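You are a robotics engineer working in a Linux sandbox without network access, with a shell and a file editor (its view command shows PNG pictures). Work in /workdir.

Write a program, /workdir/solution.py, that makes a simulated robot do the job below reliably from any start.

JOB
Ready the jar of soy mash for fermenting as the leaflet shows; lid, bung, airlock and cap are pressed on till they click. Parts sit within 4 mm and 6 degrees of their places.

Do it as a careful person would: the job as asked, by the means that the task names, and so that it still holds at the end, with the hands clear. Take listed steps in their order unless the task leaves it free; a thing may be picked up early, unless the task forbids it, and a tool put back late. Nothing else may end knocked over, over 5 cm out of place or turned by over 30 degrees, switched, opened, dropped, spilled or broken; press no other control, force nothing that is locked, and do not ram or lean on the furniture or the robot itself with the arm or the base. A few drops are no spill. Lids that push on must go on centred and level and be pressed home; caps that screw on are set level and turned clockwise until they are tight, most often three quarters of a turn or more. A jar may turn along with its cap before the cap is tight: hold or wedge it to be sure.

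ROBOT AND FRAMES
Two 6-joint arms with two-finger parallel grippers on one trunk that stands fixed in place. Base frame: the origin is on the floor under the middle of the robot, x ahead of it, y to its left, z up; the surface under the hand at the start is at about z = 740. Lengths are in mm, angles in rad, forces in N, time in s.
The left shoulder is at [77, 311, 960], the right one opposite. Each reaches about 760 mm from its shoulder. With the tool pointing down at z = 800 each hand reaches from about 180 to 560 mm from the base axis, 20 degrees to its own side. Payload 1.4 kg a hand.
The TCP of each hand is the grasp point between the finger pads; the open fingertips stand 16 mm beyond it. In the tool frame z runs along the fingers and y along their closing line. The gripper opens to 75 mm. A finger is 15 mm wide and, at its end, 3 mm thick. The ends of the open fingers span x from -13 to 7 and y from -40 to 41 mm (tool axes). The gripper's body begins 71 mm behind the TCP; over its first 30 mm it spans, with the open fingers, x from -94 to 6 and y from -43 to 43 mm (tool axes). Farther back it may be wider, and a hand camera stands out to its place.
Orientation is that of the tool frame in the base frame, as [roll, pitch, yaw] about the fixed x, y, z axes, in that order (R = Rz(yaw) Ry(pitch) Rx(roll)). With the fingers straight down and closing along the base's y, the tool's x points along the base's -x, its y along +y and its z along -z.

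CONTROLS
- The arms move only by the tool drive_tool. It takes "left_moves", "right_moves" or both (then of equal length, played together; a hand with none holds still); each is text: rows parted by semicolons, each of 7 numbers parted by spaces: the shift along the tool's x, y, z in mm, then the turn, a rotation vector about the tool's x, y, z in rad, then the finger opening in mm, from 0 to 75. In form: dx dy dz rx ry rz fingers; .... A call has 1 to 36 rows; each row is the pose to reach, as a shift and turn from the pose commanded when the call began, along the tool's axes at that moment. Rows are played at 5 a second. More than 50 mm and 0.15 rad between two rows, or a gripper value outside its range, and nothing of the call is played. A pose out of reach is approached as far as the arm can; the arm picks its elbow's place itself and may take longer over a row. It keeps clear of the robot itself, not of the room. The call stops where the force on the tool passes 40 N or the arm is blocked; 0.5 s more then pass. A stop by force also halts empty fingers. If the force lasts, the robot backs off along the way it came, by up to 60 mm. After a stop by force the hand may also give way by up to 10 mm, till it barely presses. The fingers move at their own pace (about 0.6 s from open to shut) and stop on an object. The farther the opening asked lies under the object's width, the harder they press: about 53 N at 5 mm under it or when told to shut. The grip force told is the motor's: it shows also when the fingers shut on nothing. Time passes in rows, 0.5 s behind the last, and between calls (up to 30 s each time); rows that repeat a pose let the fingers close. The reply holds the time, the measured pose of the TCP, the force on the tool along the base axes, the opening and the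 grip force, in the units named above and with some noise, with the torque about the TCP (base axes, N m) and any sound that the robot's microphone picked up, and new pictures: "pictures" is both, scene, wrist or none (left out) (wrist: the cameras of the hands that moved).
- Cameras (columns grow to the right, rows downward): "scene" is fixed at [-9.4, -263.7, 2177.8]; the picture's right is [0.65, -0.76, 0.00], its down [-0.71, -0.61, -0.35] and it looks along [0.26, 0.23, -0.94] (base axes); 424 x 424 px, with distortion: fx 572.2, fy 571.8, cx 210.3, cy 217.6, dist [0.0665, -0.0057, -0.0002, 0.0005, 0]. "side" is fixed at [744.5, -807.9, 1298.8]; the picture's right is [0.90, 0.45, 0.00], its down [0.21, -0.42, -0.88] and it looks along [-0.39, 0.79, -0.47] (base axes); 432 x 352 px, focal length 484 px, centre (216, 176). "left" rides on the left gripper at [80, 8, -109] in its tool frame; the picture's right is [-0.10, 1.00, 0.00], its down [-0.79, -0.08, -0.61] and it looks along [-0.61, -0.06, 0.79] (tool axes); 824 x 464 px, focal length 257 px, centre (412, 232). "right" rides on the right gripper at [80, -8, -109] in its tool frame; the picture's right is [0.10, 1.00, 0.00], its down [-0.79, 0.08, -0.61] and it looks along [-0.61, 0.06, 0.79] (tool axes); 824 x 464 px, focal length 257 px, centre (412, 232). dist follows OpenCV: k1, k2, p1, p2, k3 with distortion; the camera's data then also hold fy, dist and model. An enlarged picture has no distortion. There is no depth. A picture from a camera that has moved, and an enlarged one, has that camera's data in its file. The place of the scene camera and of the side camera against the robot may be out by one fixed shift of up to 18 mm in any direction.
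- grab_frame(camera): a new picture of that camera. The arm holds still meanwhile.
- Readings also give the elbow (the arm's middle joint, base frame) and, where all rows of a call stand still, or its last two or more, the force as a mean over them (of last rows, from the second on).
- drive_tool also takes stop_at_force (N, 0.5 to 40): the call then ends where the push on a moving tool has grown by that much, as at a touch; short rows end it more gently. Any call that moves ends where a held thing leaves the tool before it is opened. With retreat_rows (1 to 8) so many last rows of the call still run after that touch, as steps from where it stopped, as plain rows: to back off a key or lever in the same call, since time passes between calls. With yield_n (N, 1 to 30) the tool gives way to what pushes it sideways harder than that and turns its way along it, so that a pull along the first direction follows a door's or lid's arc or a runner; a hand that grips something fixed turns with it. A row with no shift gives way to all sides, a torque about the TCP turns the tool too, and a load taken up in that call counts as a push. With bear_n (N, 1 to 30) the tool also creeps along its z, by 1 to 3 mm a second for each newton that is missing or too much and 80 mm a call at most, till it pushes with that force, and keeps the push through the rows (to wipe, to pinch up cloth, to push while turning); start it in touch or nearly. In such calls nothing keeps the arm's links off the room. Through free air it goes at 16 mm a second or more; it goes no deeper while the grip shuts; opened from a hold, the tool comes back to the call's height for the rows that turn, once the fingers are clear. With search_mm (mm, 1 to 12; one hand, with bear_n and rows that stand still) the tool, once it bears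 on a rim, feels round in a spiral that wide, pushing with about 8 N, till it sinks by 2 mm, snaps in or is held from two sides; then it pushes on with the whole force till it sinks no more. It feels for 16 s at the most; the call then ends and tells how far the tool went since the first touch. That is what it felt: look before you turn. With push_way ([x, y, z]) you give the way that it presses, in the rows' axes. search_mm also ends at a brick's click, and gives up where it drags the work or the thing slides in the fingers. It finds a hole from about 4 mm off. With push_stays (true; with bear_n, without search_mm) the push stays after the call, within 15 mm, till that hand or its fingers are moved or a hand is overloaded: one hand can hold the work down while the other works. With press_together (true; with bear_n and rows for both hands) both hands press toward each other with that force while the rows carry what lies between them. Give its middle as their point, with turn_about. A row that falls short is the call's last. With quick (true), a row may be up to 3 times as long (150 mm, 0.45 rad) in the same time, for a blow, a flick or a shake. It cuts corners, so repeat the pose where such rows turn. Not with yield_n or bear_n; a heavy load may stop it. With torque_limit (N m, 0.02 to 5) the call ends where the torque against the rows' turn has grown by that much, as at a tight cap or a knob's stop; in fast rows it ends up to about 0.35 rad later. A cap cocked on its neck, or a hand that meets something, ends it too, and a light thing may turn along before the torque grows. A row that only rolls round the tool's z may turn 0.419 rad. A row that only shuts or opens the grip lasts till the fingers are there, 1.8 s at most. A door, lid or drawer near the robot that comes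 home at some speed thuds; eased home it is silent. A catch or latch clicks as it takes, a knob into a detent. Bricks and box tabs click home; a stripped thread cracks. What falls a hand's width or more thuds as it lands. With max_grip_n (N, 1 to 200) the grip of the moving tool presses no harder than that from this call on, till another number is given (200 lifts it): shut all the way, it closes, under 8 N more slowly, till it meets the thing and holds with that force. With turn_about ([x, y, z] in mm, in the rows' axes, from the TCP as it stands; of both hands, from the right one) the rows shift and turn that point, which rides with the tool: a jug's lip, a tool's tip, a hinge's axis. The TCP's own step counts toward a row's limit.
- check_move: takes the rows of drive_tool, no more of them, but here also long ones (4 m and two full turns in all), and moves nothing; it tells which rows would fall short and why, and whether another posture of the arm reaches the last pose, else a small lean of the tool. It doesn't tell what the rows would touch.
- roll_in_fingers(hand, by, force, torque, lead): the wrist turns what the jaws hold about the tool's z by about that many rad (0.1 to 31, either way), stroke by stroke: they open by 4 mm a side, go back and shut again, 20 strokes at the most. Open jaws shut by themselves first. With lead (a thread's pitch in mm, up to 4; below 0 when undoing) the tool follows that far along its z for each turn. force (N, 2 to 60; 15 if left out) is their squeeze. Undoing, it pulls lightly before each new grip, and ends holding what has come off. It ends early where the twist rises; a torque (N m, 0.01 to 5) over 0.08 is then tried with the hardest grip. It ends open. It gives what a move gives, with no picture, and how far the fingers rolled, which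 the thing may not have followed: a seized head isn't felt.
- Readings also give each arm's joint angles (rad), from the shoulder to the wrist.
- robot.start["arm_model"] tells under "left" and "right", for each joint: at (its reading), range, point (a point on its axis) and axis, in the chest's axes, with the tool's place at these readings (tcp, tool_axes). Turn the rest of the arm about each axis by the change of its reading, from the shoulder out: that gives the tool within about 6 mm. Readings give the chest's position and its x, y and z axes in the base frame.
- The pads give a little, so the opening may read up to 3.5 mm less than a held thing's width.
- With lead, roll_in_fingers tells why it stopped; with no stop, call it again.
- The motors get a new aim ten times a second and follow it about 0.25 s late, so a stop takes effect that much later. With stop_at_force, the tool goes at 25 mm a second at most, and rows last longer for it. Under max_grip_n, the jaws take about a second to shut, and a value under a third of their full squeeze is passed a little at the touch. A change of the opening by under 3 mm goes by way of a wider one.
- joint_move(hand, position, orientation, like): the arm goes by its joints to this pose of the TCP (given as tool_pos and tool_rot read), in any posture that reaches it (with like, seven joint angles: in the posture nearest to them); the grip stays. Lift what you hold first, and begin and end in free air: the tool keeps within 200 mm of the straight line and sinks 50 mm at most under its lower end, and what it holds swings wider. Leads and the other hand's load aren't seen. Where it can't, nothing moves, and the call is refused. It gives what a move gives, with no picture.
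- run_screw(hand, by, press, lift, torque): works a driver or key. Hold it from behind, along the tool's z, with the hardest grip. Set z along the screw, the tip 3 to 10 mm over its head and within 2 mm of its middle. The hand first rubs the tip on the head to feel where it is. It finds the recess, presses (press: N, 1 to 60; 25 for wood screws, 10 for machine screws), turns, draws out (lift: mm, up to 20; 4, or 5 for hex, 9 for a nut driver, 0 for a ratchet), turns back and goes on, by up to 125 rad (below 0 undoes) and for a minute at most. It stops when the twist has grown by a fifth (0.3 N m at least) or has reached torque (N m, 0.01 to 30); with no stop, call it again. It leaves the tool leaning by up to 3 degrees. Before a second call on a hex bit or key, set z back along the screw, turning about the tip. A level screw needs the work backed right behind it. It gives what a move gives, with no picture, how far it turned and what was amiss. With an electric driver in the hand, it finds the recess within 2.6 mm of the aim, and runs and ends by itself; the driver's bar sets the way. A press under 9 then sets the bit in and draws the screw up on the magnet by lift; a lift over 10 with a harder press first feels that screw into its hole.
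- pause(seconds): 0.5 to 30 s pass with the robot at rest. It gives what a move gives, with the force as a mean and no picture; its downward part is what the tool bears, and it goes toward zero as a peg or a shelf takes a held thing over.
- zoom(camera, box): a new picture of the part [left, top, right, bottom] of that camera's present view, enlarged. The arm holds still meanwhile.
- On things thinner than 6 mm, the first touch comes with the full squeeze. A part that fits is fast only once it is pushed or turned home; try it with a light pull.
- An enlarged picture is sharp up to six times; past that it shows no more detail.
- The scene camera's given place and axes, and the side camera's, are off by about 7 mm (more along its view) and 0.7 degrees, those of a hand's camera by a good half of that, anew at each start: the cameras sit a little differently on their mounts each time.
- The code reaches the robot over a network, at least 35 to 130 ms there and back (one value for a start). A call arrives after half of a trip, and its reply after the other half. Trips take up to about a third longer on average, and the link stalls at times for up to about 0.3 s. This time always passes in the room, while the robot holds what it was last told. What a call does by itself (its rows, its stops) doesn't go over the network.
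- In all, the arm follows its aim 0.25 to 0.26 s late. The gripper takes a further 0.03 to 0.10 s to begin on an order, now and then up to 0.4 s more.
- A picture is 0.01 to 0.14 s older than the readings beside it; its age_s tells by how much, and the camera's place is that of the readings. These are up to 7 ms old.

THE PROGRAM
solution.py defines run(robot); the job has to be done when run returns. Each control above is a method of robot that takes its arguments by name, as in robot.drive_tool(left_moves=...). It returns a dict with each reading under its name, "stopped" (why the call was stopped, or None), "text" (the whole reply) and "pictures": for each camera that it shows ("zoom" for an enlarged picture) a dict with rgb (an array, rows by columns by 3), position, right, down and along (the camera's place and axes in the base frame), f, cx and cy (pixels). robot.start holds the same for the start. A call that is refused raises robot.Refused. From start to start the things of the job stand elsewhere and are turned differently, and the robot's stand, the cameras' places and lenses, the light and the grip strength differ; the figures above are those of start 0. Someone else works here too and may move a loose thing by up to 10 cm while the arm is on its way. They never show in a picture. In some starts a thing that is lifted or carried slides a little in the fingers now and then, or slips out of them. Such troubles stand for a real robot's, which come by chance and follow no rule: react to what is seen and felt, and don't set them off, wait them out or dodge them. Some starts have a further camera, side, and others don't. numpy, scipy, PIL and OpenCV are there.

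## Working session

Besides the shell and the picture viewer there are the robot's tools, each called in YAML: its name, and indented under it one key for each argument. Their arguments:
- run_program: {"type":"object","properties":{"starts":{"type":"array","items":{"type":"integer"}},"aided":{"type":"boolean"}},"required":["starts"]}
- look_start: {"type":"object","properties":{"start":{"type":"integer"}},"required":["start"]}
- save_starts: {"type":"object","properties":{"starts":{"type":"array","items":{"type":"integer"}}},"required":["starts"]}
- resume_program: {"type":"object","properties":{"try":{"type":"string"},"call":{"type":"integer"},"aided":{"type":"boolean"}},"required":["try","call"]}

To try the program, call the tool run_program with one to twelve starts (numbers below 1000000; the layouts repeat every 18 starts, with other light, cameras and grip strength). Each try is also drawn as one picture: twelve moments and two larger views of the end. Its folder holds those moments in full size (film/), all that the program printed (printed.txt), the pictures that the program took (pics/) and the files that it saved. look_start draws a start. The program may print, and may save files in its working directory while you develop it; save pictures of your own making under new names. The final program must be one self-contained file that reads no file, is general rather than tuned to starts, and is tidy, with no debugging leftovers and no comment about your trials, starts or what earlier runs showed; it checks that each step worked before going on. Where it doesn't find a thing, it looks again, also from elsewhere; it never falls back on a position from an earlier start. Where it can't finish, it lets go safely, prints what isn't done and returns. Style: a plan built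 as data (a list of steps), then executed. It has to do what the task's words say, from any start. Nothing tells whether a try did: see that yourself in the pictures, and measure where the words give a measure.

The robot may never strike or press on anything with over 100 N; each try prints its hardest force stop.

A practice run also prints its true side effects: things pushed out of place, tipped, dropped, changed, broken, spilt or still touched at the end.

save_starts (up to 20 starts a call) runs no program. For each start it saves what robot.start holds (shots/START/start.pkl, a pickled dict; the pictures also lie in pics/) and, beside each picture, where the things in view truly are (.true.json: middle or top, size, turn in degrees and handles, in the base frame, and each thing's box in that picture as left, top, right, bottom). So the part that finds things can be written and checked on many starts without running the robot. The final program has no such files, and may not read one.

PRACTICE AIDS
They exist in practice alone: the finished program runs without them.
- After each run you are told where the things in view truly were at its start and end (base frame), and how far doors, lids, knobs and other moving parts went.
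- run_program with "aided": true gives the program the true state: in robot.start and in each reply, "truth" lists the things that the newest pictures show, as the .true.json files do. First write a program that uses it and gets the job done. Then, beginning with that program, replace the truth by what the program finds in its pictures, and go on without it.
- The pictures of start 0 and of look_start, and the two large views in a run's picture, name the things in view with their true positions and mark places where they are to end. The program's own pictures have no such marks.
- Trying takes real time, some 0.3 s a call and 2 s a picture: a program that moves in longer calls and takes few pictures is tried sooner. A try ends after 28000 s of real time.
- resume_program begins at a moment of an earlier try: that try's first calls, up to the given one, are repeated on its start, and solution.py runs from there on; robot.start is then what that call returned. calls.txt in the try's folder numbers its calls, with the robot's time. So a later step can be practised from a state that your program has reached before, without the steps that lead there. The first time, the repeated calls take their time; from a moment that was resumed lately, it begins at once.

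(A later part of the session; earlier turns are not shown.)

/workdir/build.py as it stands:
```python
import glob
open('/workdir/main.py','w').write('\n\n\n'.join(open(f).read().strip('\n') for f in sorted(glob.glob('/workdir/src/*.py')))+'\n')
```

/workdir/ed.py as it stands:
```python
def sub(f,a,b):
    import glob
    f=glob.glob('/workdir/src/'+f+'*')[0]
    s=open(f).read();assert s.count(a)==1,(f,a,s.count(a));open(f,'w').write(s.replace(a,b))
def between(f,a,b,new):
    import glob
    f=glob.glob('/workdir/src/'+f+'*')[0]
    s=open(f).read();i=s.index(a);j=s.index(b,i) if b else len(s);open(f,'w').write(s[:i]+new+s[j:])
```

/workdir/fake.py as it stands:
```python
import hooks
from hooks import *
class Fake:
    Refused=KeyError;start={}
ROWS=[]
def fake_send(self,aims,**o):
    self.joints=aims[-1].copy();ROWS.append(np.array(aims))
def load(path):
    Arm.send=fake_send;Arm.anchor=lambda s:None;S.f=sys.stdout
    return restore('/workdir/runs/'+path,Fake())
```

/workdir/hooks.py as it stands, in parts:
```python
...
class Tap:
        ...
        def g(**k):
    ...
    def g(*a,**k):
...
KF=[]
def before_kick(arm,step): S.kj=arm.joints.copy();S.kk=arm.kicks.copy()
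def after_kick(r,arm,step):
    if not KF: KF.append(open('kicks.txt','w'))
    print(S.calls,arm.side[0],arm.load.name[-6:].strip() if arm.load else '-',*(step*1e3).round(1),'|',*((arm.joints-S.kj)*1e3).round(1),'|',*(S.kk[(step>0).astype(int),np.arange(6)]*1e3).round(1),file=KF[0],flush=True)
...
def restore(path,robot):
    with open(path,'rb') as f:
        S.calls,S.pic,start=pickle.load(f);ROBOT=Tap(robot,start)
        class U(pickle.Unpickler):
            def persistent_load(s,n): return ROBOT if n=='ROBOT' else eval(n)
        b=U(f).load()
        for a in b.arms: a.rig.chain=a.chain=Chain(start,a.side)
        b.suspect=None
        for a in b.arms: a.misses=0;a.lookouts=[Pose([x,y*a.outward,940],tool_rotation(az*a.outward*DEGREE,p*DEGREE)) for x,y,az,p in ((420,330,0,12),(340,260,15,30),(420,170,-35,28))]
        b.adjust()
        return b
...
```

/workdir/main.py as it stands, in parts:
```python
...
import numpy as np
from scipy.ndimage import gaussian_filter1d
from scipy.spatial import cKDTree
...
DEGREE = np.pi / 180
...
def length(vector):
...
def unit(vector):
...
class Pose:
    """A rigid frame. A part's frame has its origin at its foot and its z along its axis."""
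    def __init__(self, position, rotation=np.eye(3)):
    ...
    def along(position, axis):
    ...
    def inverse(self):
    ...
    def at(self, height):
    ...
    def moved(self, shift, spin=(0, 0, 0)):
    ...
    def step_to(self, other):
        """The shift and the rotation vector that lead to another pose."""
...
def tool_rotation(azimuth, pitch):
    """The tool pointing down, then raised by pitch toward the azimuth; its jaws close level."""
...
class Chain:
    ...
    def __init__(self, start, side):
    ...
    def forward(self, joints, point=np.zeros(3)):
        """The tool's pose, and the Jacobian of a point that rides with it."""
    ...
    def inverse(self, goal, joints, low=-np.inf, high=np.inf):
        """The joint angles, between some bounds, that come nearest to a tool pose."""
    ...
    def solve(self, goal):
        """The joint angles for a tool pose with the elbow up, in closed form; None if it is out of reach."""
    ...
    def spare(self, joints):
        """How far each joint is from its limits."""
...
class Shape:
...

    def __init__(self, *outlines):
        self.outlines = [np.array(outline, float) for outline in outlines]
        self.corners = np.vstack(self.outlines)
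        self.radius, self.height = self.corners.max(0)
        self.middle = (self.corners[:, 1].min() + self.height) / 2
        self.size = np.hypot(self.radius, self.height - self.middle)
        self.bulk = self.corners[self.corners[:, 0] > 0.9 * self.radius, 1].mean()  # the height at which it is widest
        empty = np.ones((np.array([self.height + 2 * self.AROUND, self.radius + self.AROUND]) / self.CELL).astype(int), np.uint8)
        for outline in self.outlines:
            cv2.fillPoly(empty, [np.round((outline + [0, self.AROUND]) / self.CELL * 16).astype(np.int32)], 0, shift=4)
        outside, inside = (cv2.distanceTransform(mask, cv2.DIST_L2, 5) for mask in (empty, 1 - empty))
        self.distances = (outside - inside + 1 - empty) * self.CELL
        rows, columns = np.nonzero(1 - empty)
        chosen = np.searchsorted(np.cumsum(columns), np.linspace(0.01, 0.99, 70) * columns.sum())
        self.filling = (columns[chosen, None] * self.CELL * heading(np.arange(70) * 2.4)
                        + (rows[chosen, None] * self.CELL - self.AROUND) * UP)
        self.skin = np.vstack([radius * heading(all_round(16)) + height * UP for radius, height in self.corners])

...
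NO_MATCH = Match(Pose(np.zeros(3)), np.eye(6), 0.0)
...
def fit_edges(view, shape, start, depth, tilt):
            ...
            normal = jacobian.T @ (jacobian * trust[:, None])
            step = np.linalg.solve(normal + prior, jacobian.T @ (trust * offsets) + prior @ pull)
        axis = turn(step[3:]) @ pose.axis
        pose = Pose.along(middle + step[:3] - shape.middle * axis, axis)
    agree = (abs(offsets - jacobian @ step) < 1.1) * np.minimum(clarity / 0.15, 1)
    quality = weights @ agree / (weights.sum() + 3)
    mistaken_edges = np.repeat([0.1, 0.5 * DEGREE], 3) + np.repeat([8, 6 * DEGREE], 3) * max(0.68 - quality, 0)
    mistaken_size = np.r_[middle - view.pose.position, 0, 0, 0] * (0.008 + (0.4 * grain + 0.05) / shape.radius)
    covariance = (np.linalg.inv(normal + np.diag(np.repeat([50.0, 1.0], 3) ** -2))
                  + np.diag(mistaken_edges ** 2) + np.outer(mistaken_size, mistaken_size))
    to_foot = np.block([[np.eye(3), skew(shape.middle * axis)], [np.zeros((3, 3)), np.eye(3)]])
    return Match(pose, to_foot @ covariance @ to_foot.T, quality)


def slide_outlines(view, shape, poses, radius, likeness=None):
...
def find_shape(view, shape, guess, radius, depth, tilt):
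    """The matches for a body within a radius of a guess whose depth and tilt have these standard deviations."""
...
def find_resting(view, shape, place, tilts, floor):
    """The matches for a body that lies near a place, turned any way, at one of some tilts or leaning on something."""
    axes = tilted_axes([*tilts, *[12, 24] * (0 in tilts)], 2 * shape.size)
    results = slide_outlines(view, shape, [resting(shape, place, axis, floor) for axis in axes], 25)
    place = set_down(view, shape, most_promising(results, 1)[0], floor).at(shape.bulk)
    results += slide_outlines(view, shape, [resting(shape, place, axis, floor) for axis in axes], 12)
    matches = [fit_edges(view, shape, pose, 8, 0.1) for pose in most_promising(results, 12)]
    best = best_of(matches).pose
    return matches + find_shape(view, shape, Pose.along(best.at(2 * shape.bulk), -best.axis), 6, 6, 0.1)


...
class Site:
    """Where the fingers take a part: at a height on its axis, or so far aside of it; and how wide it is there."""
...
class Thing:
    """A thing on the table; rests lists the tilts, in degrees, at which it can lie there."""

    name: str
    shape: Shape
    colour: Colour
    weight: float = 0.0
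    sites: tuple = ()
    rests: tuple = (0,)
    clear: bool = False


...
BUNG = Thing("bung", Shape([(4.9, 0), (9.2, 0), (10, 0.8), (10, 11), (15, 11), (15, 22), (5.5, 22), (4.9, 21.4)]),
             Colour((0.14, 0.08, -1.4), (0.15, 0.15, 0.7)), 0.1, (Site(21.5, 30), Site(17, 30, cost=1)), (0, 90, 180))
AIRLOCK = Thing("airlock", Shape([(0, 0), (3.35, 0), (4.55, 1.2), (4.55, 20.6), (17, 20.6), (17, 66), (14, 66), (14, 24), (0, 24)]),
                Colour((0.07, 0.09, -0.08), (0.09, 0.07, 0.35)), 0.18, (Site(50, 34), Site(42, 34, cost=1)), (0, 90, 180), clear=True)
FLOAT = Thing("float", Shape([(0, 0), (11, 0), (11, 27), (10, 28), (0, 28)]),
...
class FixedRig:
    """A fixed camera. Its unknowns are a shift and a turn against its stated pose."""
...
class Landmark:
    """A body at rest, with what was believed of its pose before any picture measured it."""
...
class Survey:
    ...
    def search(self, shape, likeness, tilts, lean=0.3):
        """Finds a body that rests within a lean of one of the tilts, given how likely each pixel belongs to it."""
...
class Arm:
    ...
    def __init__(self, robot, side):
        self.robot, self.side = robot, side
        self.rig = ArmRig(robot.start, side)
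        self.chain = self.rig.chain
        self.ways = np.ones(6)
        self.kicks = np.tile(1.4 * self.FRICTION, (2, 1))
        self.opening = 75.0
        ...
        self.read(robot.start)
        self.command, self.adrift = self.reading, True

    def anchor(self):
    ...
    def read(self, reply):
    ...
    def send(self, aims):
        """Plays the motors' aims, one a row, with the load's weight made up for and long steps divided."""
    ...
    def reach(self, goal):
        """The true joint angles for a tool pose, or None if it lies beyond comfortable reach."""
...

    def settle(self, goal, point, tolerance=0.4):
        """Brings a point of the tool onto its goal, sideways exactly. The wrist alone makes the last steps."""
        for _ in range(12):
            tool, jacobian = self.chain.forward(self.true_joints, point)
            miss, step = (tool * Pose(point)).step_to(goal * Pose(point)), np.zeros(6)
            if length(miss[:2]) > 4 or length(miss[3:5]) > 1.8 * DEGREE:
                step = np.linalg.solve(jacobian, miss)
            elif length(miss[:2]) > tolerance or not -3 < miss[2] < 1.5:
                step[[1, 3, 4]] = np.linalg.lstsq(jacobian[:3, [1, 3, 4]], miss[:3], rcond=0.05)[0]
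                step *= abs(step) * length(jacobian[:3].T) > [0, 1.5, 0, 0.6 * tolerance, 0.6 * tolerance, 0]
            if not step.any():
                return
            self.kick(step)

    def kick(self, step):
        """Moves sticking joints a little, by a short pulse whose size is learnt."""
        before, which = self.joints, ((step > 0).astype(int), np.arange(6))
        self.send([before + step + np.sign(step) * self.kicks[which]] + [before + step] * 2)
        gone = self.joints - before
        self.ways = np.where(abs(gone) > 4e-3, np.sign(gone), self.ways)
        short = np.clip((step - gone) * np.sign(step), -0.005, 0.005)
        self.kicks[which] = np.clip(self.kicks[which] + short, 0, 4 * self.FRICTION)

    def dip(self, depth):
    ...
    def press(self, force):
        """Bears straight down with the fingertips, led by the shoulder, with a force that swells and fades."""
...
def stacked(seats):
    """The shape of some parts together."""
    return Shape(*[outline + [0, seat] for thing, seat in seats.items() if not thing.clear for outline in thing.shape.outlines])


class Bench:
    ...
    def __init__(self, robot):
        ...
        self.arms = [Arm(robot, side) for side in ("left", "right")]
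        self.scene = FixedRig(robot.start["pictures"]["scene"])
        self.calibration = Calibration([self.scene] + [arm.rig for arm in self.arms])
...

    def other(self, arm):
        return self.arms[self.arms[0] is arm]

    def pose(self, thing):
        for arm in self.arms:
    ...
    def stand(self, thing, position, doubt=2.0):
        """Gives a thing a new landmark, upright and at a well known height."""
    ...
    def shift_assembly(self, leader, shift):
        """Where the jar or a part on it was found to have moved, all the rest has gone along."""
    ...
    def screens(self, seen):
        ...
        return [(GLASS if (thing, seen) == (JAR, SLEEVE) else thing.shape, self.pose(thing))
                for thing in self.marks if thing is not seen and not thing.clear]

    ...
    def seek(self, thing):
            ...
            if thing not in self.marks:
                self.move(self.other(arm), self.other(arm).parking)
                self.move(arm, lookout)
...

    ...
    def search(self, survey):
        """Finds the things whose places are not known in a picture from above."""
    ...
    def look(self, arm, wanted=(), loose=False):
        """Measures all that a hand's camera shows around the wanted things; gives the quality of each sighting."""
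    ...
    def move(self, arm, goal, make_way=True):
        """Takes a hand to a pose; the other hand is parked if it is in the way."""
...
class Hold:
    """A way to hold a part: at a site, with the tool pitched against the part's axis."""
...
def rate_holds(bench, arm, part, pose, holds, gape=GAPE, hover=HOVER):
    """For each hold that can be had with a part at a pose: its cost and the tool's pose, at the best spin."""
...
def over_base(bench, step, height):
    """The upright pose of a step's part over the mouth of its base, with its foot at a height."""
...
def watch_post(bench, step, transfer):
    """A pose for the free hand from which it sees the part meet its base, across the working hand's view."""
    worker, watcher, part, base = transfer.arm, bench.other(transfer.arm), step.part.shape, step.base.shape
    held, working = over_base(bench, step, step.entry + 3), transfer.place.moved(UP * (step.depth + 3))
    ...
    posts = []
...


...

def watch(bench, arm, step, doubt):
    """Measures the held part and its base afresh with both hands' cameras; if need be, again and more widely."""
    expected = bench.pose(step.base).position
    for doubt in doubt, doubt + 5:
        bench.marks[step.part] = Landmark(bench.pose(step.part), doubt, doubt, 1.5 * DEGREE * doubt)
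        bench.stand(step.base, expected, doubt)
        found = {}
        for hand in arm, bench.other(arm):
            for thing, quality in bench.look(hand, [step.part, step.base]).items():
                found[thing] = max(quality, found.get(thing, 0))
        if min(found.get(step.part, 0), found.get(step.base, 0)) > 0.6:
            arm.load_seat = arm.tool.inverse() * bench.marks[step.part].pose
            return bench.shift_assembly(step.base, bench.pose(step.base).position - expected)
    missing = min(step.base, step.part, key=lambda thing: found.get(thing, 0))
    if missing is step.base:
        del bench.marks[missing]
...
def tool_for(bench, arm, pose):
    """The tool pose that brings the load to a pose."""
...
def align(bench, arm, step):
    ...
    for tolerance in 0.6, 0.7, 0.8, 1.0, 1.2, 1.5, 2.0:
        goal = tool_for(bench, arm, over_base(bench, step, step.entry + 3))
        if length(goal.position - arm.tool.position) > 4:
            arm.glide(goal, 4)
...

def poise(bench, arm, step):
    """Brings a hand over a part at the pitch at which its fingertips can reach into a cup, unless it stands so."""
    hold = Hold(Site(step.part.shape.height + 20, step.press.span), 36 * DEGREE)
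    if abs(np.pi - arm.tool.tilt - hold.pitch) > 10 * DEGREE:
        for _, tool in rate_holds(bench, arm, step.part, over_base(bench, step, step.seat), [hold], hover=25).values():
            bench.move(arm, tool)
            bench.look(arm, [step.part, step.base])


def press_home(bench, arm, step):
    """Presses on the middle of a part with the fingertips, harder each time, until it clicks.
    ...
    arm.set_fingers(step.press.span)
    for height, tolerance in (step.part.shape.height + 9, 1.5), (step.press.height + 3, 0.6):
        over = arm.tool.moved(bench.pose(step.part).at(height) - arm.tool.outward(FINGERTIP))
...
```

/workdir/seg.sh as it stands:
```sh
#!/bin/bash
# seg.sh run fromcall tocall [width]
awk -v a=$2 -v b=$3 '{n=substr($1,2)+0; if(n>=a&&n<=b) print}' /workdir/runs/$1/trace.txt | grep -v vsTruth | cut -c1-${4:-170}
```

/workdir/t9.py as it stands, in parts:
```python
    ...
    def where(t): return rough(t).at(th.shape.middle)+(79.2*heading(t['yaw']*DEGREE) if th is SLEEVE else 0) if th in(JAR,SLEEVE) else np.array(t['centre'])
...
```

```bash
cd /workdir; ./seg.sh 045_start181 325 470 150 | grep "look L" | sed -n '1,6p;11,14p;24,60p' | cut -c1-130; cat sh.py
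```

```text
[325 871] look L072 r airlock q0.81 d[-1.7 -2.1  3. ]; bung q0.90 d[-0.3  1.8 -0. ]
[326 871] look L073 l !airlock q0.30 d[-0.3  0.  -0.2]; bung q0.84 d[-0.4 -0.1 -0.1]; gh post q0.88; !float q0.51; ow post q0.86
[329 880] look L074 r airlock q0.72 d[-0.  -0.2  0.5]; bung q0.86 d[-0.5 -0.4 -0.3]
[330 880] look L075 l !airlock q0.28 d[ 0.2 -0.1  0.3]; bung q0.81 d[0.6 0.1 0. ]; gh post q0.89; !float q0.50; ow post q0.87
[336 895] look L076 r airlock q0.75 d[-0.6 -0.5 -0.5]; bung q0.88 d[-0.1  0.5  0.1]
[337 895] look L077 l !airlock q0.27 d[ 0.1 -0.   0.1]; bung q0.81 d[ 0.2  0.  -0.1]; gh post q0.89; float q0.68; ow post q0.86
[349 923] look L082 r airlock q0.74 d[-0.  -0.1 -0.1]; bung q0.88 d[-0.7  0.4 -0.1]
[350 923] look L083 l !airlock q0.32 d[ 0.2 -0.1  0.2]; bung q0.82 d[0.5 0.  0.1]; gh post q0.87; float q0.68; ow post q0.89
[353 931] look L084 r airlock q0.79 d[-0.4  0.3 -0.3]; bung q0.85 d[ 0.2 -0.5  0. ]
[354 931] look L085 l !airlock q0.35 d[-0.1  0.1 -0.2]; bung q0.84 d[ 0.   0.2 -0.3]; gh post q0.91; float q0.66; ow post q0.89
[398 999] look L095 l !airlock q0.28 d[-0.3  0.1 -0.4]; bung q0.85 d[-0.4  0.  -0.3]; gh post q0.91; !float q0.51; ow post q0.86
[404 1014] look L096 r airlock q0.78 d[ 0.6 -0.5  0.3]; bung q0.91 d[-0.2  1.6  0.2]
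[405 1014] look L097 l !airlock q0.31 d[-0.  -0.1 -0.1]; bung q0.89 d[-0.3 -0.3  0.1]; gh post q0.91; !float q0.52; ow post q0.88
[423 1066] look L099 r airlock q0.78 d[ 6.7  0.6 -5.1]; bung q0.91 d[ 1.5 -0.6  0.1]
[424 1066] look L100 l airlock q0.90 d[ 1.5 -1.1 -2.6]; bung q0.90 d[-1.5 -1.4  0.5]; gh post q0.92; cap q0.87
[433 1084] look L101 r airlock q0.74 d[0.7 0.5 1.2]; bung q0.89 d[-0.4  0.4 -0.1]
[434 1084] look L102 l airlock q0.82 d[-0.2 -0.4 -0.6]; bung q0.86 d[ 0.2 -0.3 -0.1]; gh post q0.93; cap q0.83
[439 1094] look L103 r airlock q0.73 d[0.3 0.2 0.5]; bung q0.90 d[0.1 0.8 0. ]
[440 1094] look L104 l airlock q0.86 d[-0.6 -0.4 -0.6]; bung q0.83 d[-0.2 -0.4  0. ]; gh post q0.94; cap q0.80
[453 1114] look L105 r airlock q0.76 d[0.  0.4 0.2]; bung q0.87 d[0.6 0.4 0.2]
[454 1114] look L106 l airlock q0.80 d[-0.5 -0.3 -0.9]; bung q0.88 d[-0.7 -0.4 -0.1]; gh post q0.93; cap q0.85
[461 1130] look L107 r airlock q0.84 d[-0.   0.1 -2.7]; bung q0.64 d[0.2 0.  0.2]; lid q0.67
[462 1130] look L108 l airlock q0.78 d[ 0.4 -0.  -0.8]; bung q0.44 d[ 0.   0.  -0.1]; gh post q0.75; cap q0.85
import sys,glob,cv2,numpy as np
# usage: sh.py scale run:idx,idx ...
sc=float(sys.argv[1]);ims=[]
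for a in sys.argv[2:]:
    r,idx=a.split(':')
    for i in idx.split(','):
        im=cv2.imread(glob.glob(f'/workdir/runs/{r}/[LS]{int(i):03d}.jpg')[0])
        if im.shape[1]==824: im=im[:,110:714]
        else: k=464/im.shape[0];im=cv2.resize(im,None,fx=k,fy=k,interpolation=cv2.INTER_AREA)
        im=cv2.resize(im,None,fx=sc,fy=sc,interpolation=cv2.INTER_AREA).copy();cv2.putText(im,r[-3:]+':'+i,(3,14),0,.5,(0,255,255),1);ims.append(im)
cols=min(len(ims),max(1,int(1850/ims[0].shape[1])));h=max(i.shape[0] for i in ims);w=max(i.shape[1] for i in ims)
M=np.zeros((h*((len(ims)+cols-1)//cols),w*cols,3),np.uint8)
for k,i in enumerate(ims): M[h*(k//cols):h*(k//cols)+i.shape[0],w*(k%cols):w*(k%cols)+i.shape[1]]=i
cv2.imwrite('/tmp/a.png',M)
```

```bash
cd /workdir; python3 sh.py 1 045_start181:73,74,75,100,101,102
```

```text
(no output)
```

View /tmp/a.png

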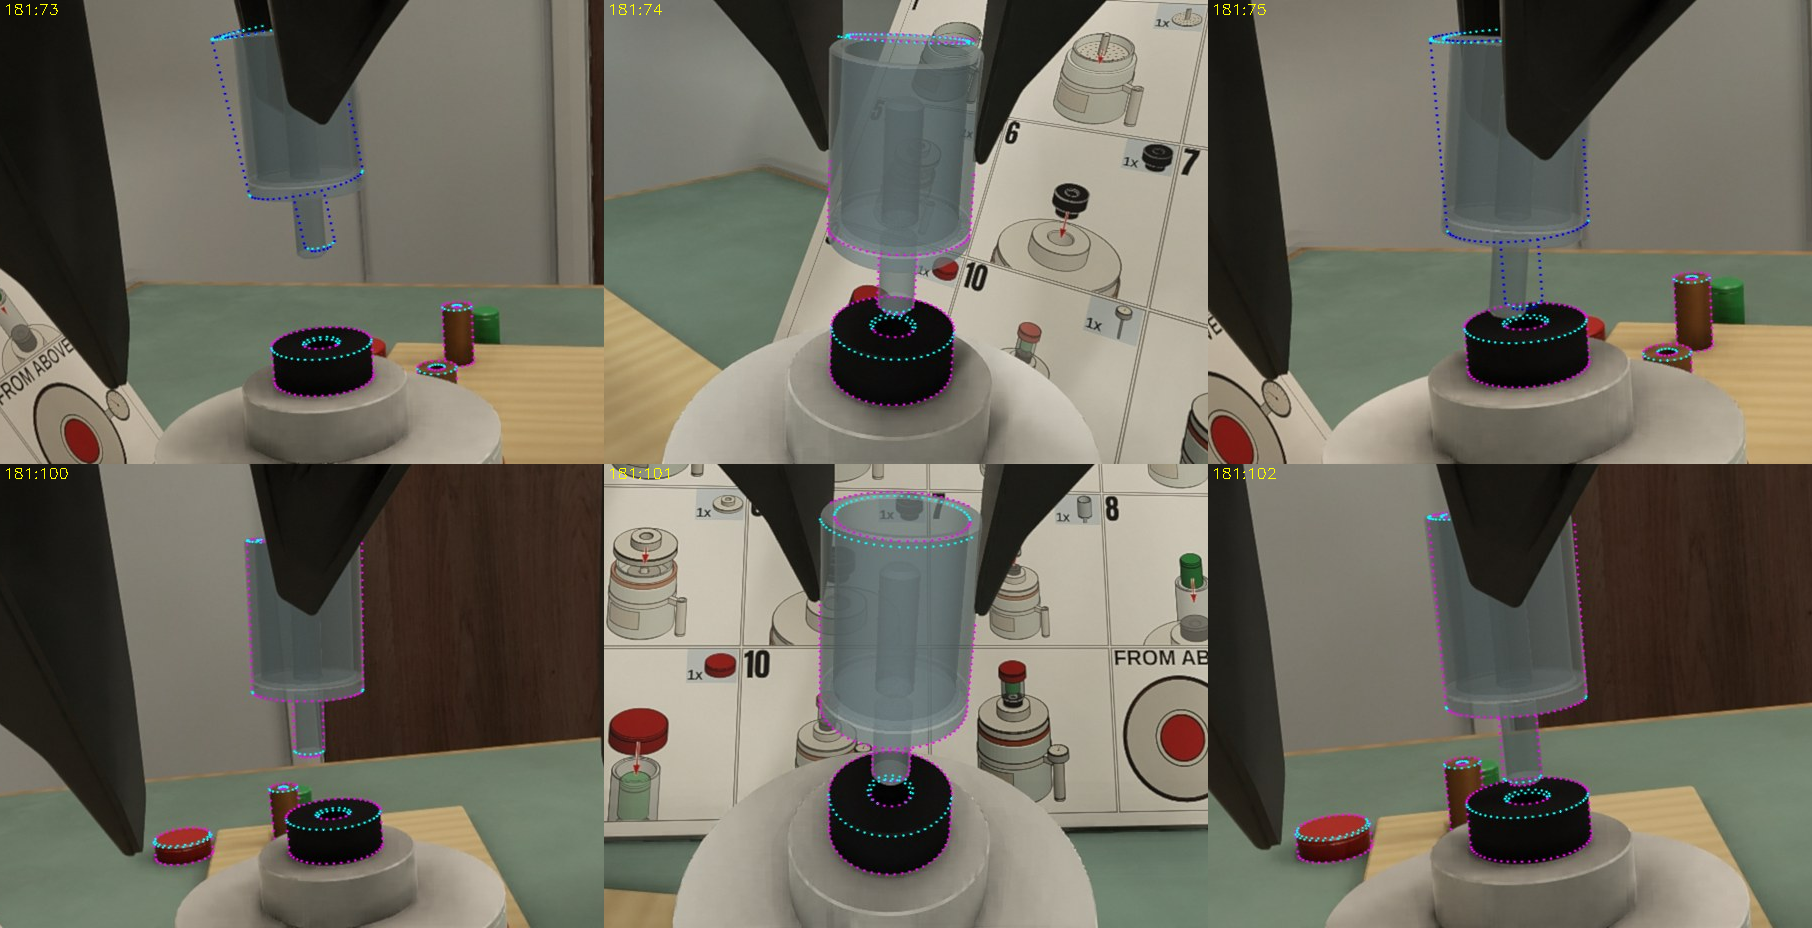

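```bash
cd /workdir; cat > t28.py <<'EOF'
import glob,re,sys,collections
C=collections.defaultdict(lambda:collections.Counter())
for f in sum([glob.glob('runs/%s*/trace.txt'%r) for r in sys.argv[1:]],[]):
    L=[l for l in open(f) if 'vsTruth' not in l];part=None
    for i,l in enumerate(L):
        m=re.search(r'=== STEP (\d) (.*) real',l)
        if m: part=m[2]
        if 'held-vs-entry' in l:
            for who,k in (('own',L[i-2]),('wat',L[i-1])):
                items=[x for x in k.split(' ',5)[5].strip().split('; ') if ' d[' in x]
                p=[x for x in items if part[-7:] in x[:9]];b=[x for x in items if x not in p[:1]]
                for what,x in (('part',p),('base',b)):
                    C[part][who+' '+what+(' none' if not x else ' FAIL' if x[0][0]=='!' else ' low' if float(re.search(r'q([\d.]+)',x[0])[1])<0.55 else ' ok')]+=1
for p in C: print(p,C[p]['own part ok'],{k:v for k,v in sorted(C[p].items()) if not k.endswith('ok')})
EOF
python3 t28.py 037 045
cat > t29.py <<'EOF'
from fake import *
b=load('037_start190/ck7.pkl')
for x,y in (500,20),(540,-36),(553,68),(566,-132),(566,70),(515,-132):
  for z in 870,927,942:
    out=[]
    for a in b.arms:
        best=None
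        for p in range(12,60,3):
            for az in range(-90,91,12):
                R=tool_rotation(az*DEGREE,p*DEGREE);g=Pose(np.array([x,y,z])-R@FINGERTIP,R)
                j=a.reach(g);k=a.reach(g.moved(UP*25))
                if j is not None and k is not None: best=(p,az,a.chain.spare(k).round(1)[2:5]);break
            if best: break
        out.append(best)
    print(x,y,z,*out)
EOF
python3 t29.py
```

```text
pressing plate 33 {}
first weight 37 {}
second weight 40 {'wat base low': 5}
sealing ring 39 {}
lid 34 {}
bung 38 {'wat part FAIL': 1, 'wat part low': 4}
airlock 53 {'wat part FAIL': 13}
float 40 {}
cap 36 {}
thermometer 0 {'own base none': 31, 'own part none': 31, 'wat part FAIL': 6, 'wat part low': 4}
500 20 870 (18, -42, array([0.1, 0.3, 1.5])) (24, 18, array([0.2, 0.4, 1.4]))
500 20 927 (24, -42, array([0.1, 0.3, 1.5])) (30, 18, array([0.2, 0.4, 1.4]))
500 20 942 (27, -54, array([0.2, 0.3, 1.4])) (30, 30, array([0.1, 0.4, 1.5]))
540 -36 870 (33, -54, array([0.2, 0.6, 1.3])) (24, 18, array([0.1, 0.4, 1.5]))
540 -36 927 (39, -54, array([0.2, 0.6, 1.3])) (30, 6, array([0.1, 0.4, 1.3]))
540 -36 942 (39, -54, array([0.1, 0.5, 1.3])) (33, 6, array([0.2, 0.4, 1.3]))
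553 68 870 (24, -42, array([0.2, 0.4, 1.4])) (39, 18, array([0.1, 0.7, 1.3]))
553 68 927 (30, -42, array([0.2, 0.4, 1.4])) (42, 30, array([0.1, 0.7, 1.4]))
553 68 942 (30, -30, array([0.1, 0.4, 1.5])) (45, 18, array([0.1, 0.7, 1.3]))
566 -132 870 (48, -42, array([0.1, 0.9, 1.5])) (21, -6, array([0.1, 0.3, 1.4]))
566 -132 927 (54, -54, array([0.1, 1. , 1.3])) (27, 6, array([0.2, 0.4, 1.4]))
566 -132 942 (54, -42, array([0.1, 0.9, 1.5])) (30, -6, array([0.2, 0.4, 1.3]))
566 70 870 (27, -54, array([0.1, 0.4, 1.3])) (42, 18, array([0.2, 0.8, 1.3]))
566 70 927 (33, -54, array([0.1, 0.4, 1.2])) (45, 30, array([0.1, 0.8, 1.4]))
566 70 942 (33, -42, array([0.1, 0.4, 1.4])) (48, 18, array([0.1, 0.8, 1.3]))
515 -132 870 (42, -66, array([0.1, 0.7, 1.2])) (12, -42, array([0.2, 0.1, 1.4]))
515 -132 927 (45, -54, array([0.1, 0.7, 1.4])) (18, -18, array([0.1, 0.1, 1.3]))
515 -132 942 (48, -54, array([0.2, 0.8, 1.4])) (18, 6, array([0.1, 0.1, 1.5]))
```

```bash
cd /workdir; cat > /tmp/e.py <<'EOF'
from ed import *
import re,glob
# partner
for f in glob.glob('src/*.py')+['xp.py','t11.py']:
    s=open(f).read()
    s=s.replace('self.other(arm)','arm.partner').replace('bench.other(arm)','arm.partner').replace('bench.other(transfer.arm)','transfer.arm.partner').replace('B.other(arm)','arm.partner')
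    open(f,'w').write(s)
sub('60','''    def other(self, arm):
        return self.arms[self.arms[0] is arm]

''','')
sub('60','''        self.scene = FixedRig(''','''        self.arms[0].partner, self.arms[1].partner = self.arms[::-1]
        self.scene = FixedRig(''')
sub('50','''        self.robot, self.side = robot, side
''','''        self.robot, self.side, self.partner = robot, side, None
''')
sub('50','''                self.command, self.adrift = self.reading, True
                raise''','''                for arm in self, self.partner:  # a stop leaves both commanded to where they are
                    arm.command, arm.adrift = arm.reading, True
                raise''')
between('50','    def settle(','        self.ways = np.where(abs(gone)','''    def settle(self, goal, point, tolerance=0.4):
        """Brings a point of the tool onto its goal, sideways exactly. Shoulder and wrist alone make the last steps."""
        aim, fine = self.joints.copy(), [1, 3, 4]
        for _ in range(12):
            tool, jacobian = self.chain.forward(self.true_joints, point)
            miss, step = (tool * Pose(point)).step_to(goal * Pose(point)), np.zeros(6)
            if length(miss[:2]) > 5 or length(miss[3:5]) > 1.8 * DEGREE:
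                step = np.linalg.solve(jacobian, miss + [0, 0, 2, 0, 0, 0])
                aim = self.joints + step
            elif length(miss[:2]) > tolerance or not -3 < miss[2] < 2:
                step[fine] = np.linalg.lstsq(jacobian[:3, fine], miss[:3], rcond=0.05)[0]
                step *= abs(step) * length(jacobian[:3].T) > [0, 2, 0, 0.6 * tolerance, 0.6 * tolerance, 0]
                aim[fine] = (self.joints + step)[fine]
            if not step.any():
                return
            self.kick(aim, step)

    def kick(self, aim, step):
        """Moves sticking joints by a small step to their aim, with a short pulse whose size is learnt."""
        before, which = self.joints, ((step > 0).astype(int), np.arange(6))
        self.send([aim + np.sign(step) * self.kicks[which], aim, aim])
        gone = self.joints - before
''')
sub('50','0, 4 * self.FRICTION)','0, 3 * self.FRICTION)')
# hover
sub('80','''        goal = tool_for(bench, arm, over_base(bench, step, step.entry + 3))
''','''        goal = tool_for(bench, arm, over_base(bench, step, step.entry + 4))
''')
sub('80','''over_base(bench, step, step.entry + 3))
        if length(miss[:2]) < tolerance and -4 < miss[2] < 2.2''','''over_base(bench, step, step.entry + 4))
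        if length(miss[:2]) < tolerance and -4 < miss[2] < 3''')
sub('80','(step.press.height + 3, 0.6)','(step.press.height + 4, 0.6)')
between('80','def poise(','def press_home(','''def poise(bench, arm, step):
    """Brings a hand over a part at a pitch at which its fingertips can reach into a cup, unless it stands so."""
    if not 26 * DEGREE < np.pi - arm.tool.tilt < 46 * DEGREE:
        holds = [Hold(Site(step.part.shape.height + 20, step.press.span), pitch * DEGREE) for pitch in (36, 42, 48)]
        for _, tool in list(rate_holds(bench, arm, step.part, over_base(bench, step, step.seat), holds, hover=25).values())[:1]:
            bench.move(arm, tool)
            bench.look(arm, [step.part, step.base])


''')
between('80','def watch(','    if missing is step.base:','''def watch(bench, arm, step, doubt):
    """Measures the held part and its base afresh with both hands' cameras; where these disagree, again and more widely."""
    expected, things = bench.pose(step.base).position, [step.base, step.part]
    for first, doubt, witnesses in (arm, doubt, 2), (arm.partner, doubt + 3, 2), (arm, doubt + 5, 1):
        bench.marks[step.part] = Landmark(bench.pose(step.part), doubt, doubt, 1.5 * DEGREE * doubt)
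        bench.stand(step.base, expected, doubt)
        looks = [bench.look(hand, things) for hand in (first, first.partner)]
        quality = {thing: max(found.get(thing, 0) for found in looks) for thing in things}
        if min(quality.values()) > 0.6 and sum(step.part in found for found in looks) >= witnesses:
            arm.load_seat = arm.tool.inverse() * bench.marks[step.part].pose
            return bench.shift_assembly(step.base, bench.pose(step.base).position - expected)
    missing = min(things, key=quality.get)
''')
# clear shapes
sub('20','''    def __init__(self, *outlines):
        self.outlines =''','''    def __init__(self, *outlines, clear=False):
        self.clear = clear
        self.outlines =''')
sub('20','''    covariance = (np.linalg.inv(normal + np.diag(np.repeat([50.0, 1.0], 3) ** -2))
                  + np.diag(mistaken_edges ** 2) + np.outer(mistaken_size, mistaken_size))
''','''    covariance = (np.linalg.inv(normal + np.diag(np.repeat([50.0, 1.0], 3) ** -2))
                  + np.diag(mistaken_edges ** 2) + np.outer(mistaken_size, mistaken_size))
    if shape.clear:  # its inner edges can be taken for its outer ones
        nod = 4 * DEGREE * unit(np.cross(axis, middle - view.pose.position))
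        covariance += block_diag(np.outer(axis, axis), np.outer(nod, nod))
''')
sub('10','from scipy.ndimage','from scipy.linalg import block_diag\nfrom scipy.ndimage')
sub('25','''    clear: bool = False
''','')
sub('25','''(14, 24), (0, 24)]),
''','''(14, 24), (0, 24)],
                                 clear=True),
''')
sub('25',', (0, 90, 180), clear=True)',', (0, 90, 180))')
sub('60','if not thing.clear for outline','if not thing.shape.clear for outline')
sub('60','and not thing.clear]','and not thing.shape.clear]')
sub('20','''    return matches + find_shape(view, shape, Pose.along(best.at(2 * shape.bulk), -best.axis), 6, 6, 0.1)
''','''    matches += find_shape(view, shape, Pose.along(best.at(2 * shape.bulk), -best.axis), 6, 6, 0.1)
    return [NO_MATCH] + [match for match in matches if min(abs(match.pose.tilt / DEGREE - tilts)) < 32]
''')
EOF
python3 /tmp/e.py; sed -i 's/min(abs(match.pose.tilt \/ DEGREE - tilts)) < 32/abs(np.subtract(match.pose.tilt \/ DEGREE, tilts)).min() < 32/' src/20_vision.py; python3 build.py; python3 - <<'EOF'
s=open('/workdir/hooks.py').read()
s=s.replace("def before_kick(arm,step)","def before_kick(arm,aim,step)").replace("def after_kick(r,arm,step)","def after_kick(r,arm,aim,step)")
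s=s.replace("        b.suspect=None\n","        b.suspect=None;b.arms[0].partner,b.arms[1].partner=b.arms[::-1]\n")
open('/workdir/hooks.py','w').write(s)
EOF
grep -n "\.other\|\.clear" main.py xp.py t*.py | cut -c1-150; grep -B2 "held-vs-entry" runs/045*/trace.txt runs/037_start1{88,94}/trace.txt | grep -E '!mometer' | cut -c1-170
```

```text
main.py:211:        self.clear = clear
main.py:450:    if shape.clear:  # its inner edges can be taken for its outer ones
main.py:1291:    return Shape(*[outline + [0, seat] for thing, seat in seats.items() if not thing.shape.clear for outline in thing.shape.outlines])
main.py:1353:                for thing in self.marks if thing is not seen and not thing.shape.clear]
t11.py:21:        W=watch_post(B,step,T) if T.final else B.other(T.arm).parking;B.move(B.other(T.arm),W);T.arm.load=None
t11.py:26:      print('%-8s'%step.part.name[-8:],T.arm.side[0],'F' if T.final else 's','c%.1f h%.0f/%.0f ph%4.0f'%(T.cost,T.hold.site.height,T.hold.si
t12.py:16:T=plan_transfer(B,PLAN[1]);a=T.arm;w=B.other(a);W=watch_post(B,PLAN[1],T);w.joints=w.rig.read_joints(w.chain.solve(W),w.ways);print(W.positi
t13.py:8:  T=plan_transfer(B,PLAN[n]);W=watch_post(B,PLAN[n],T);print(desc(T.place),desc(W),T.arm.chain.solve(T.place),B.other(T.arm).chain.solve(W),c
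t15.py:13:    shape=Shape(*[o+[0,h] for t,h in seats.items() for o in t.shape.outlines if not t.clear])
t16.py:8:    shape=Shape(*[o+[0,h] for t,h in seats.items() for o in t.shape.outlines if not t.clear])
runs/045_start181/trace.txt-[612 1551] look L134 l !mometer q0.31 d[-0.2 -0.3 -0.1]; sleeve q0.84 d[-0.7 -0.7 -0. ]; gh post q0.90; ow post q0.74
runs/045_start181/trace.txt-[628 1578] look L136 l !mometer q0.39 d[-0.  0. -0.]; sleeve q0.83 d[ 0.1  0.4 -0.3]; ow post q0.66
runs/045_start186/trace.txt-[430 1087] look L097 l airlock q0.73 d[-0.2  0.2 -0.3]; cap q0.96 d[-2.6 -1.9  0.9]; !mometer q0.41; gh post q0.85; bung q0.72; float q0.59; o
runs/045_start186/trace.txt-[444 1110] look L099 l airlock q0.78 d[-0.3 -0.1 -0. ]; cap q0.97 d[-0.5 -0.3  0.2]; !mometer q0.51; gh post q0.86; bung q0.71; !float q0.53; 
```

```bash
cd /workdir; sed -i 's/B.other(T.arm)/T.arm.partner/g' t11.py; ./seg.sh 045_start181 596 640 130 | grep -v "fingers 75"; ./seg.sh 045_start183 420 480 130| grep -v "fingers 75" | grep -v "look L"; python3 sh.py 1 045_start181:133,134,136
```

```text
[604 1529] settle n=12 [  0.1   2.4 -10.7   1.8   0.5  -0.1]
[605 1531] fingers 0 -> 30.8 tool [ 278.8 -273.7  772.2] F [ 0.3 -0.8  0.1]
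[606 1533] comes_loose True [-1.5 -2.  16.7]
[611 1551] look L133 r mometer q0.86 d[-0.6 -1.9 -2.9]; sleeve q0.90 d[-0.1  0.6  0.1]; jar q0.66; lid q0.83
[611 1551]        sleeve 
[612 1551] look L134 l !mometer q0.31 d[-0.2 -0.3 -0.1]; sleeve q0.84 d[-0.7 -0.7 -0. ]; gh post q0.90; ow post q0.74
[612 1551]    held-vs-entry [ 6.4  7.7 22.5 -3.   1.6]
[626 1578] settle n=12 [-1.2 -0.4 -1.4 -1.3  0.3 -0.4]
[627 1578] look L135 r mometer q0.82 d[-0.6 -0.1  0.1]; sleeve q0.92 d[ 0.5 -0.5 -0. ]; jar q0.75; lid q0.80
[627 1578]        sleeve 
[628 1578] look L136 l !mometer q0.39 d[-0.  0. -0.]; sleeve q0.83 d[ 0.1  0.4 -0.3]; ow post q0.66
[628 1578]    held-vs-entry [ 0.1  0.5  4.7  1.3 -0.3]
[629 1588] dip 8.0 moved [-0.9 -0.6 -6.7] F [-1.2  0.3  1.3]
[631 1595] dip 8.0 moved [-0.3  0.7 -1.2] F [-1.8 -0.4  1.7]
[631 1595] lower True vs seat [ 3.   5.3  7.9  1.1 -0.9] F [-1.8 -0.4  1.7]
[632 1596] fingers 51 -> 50.3 tool [ 518.7 -128.   834.8] F [0.7 0.3 0.6]
[635 1599] look L137 r mometer q0.73 d[ 0.  -1.   0.5]; sleeve q0.98 d[ 0.1 -0.1 -0.2]; jar q0.76
[635 1599]        sleeve 
[636 1599] look L138 l mometer q0.72 d[-0.2 -0.3  0.5]; sleeve q0.90 d[-0.   0.1 -0.2]
[636 1599] CHECK thermometer () True [-0.4 -1.2  1.3 -0.9  0.2]
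[638 1622] END real 2959 cpu 733
[427 1068] settle n=12 [-2.3 -0.5 -4.8  0.7 -1.3  1.3]
[428 1069] fingers 0 -> 30.5 tool [ 283.9 -272.7  767.7] F [-0.8  0.1  0. ]
[429 1071] comes_loose True [-1.  -0.6 15.3]
[434 1092]        sleeve 
[435 1092]    held-vs-entry [ 0.8  3.3 22.6 -0.5  0.4]
[449 1116] settle n=12 [-0.6 -0.6 -1.5  0.1 -0.5  0.2]
[450 1116]        sleeve 
[451 1116]    held-vs-entry [ 0.3  0.5  4.8 -0.1  0.2]
[463 1136] settle n=12 [-0.4  0.3 -0.9  0.2 -0.5  0.1]
[464 1136]        sleeve 
[465 1136]    held-vs-entry [1.1 0.2 4.1 0.6 0.1]
[467 1143] settle n=2 [ 0.1  0.1 -0.8 -0.5 -0.4  0. ]
[468 1143]        sleeve 
[469 1143]    held-vs-entry [ 0.2 -0.   4.2  0.5  0.4]
[470 1151] dip 8.0 moved [-0.6 -0.5 -6.5] F [-1.9 -0.9 -0.2]
[471 1156] lower True vs seat [0.3 1.  0.7 0.4 0.1] F [-4.6 -1.4 -0.5]
[472 1156] fingers 50 -> 50.3 tool [561.1 -13.7 829.7] F [-2.5  0.2  0.5]
[475 1161]        sleeve 
[476 1161] CHECK thermometer () True [-0.9 -1.3  0.9 -0.8  0.8]
[478 1180] END real 2222 cpu 495
```

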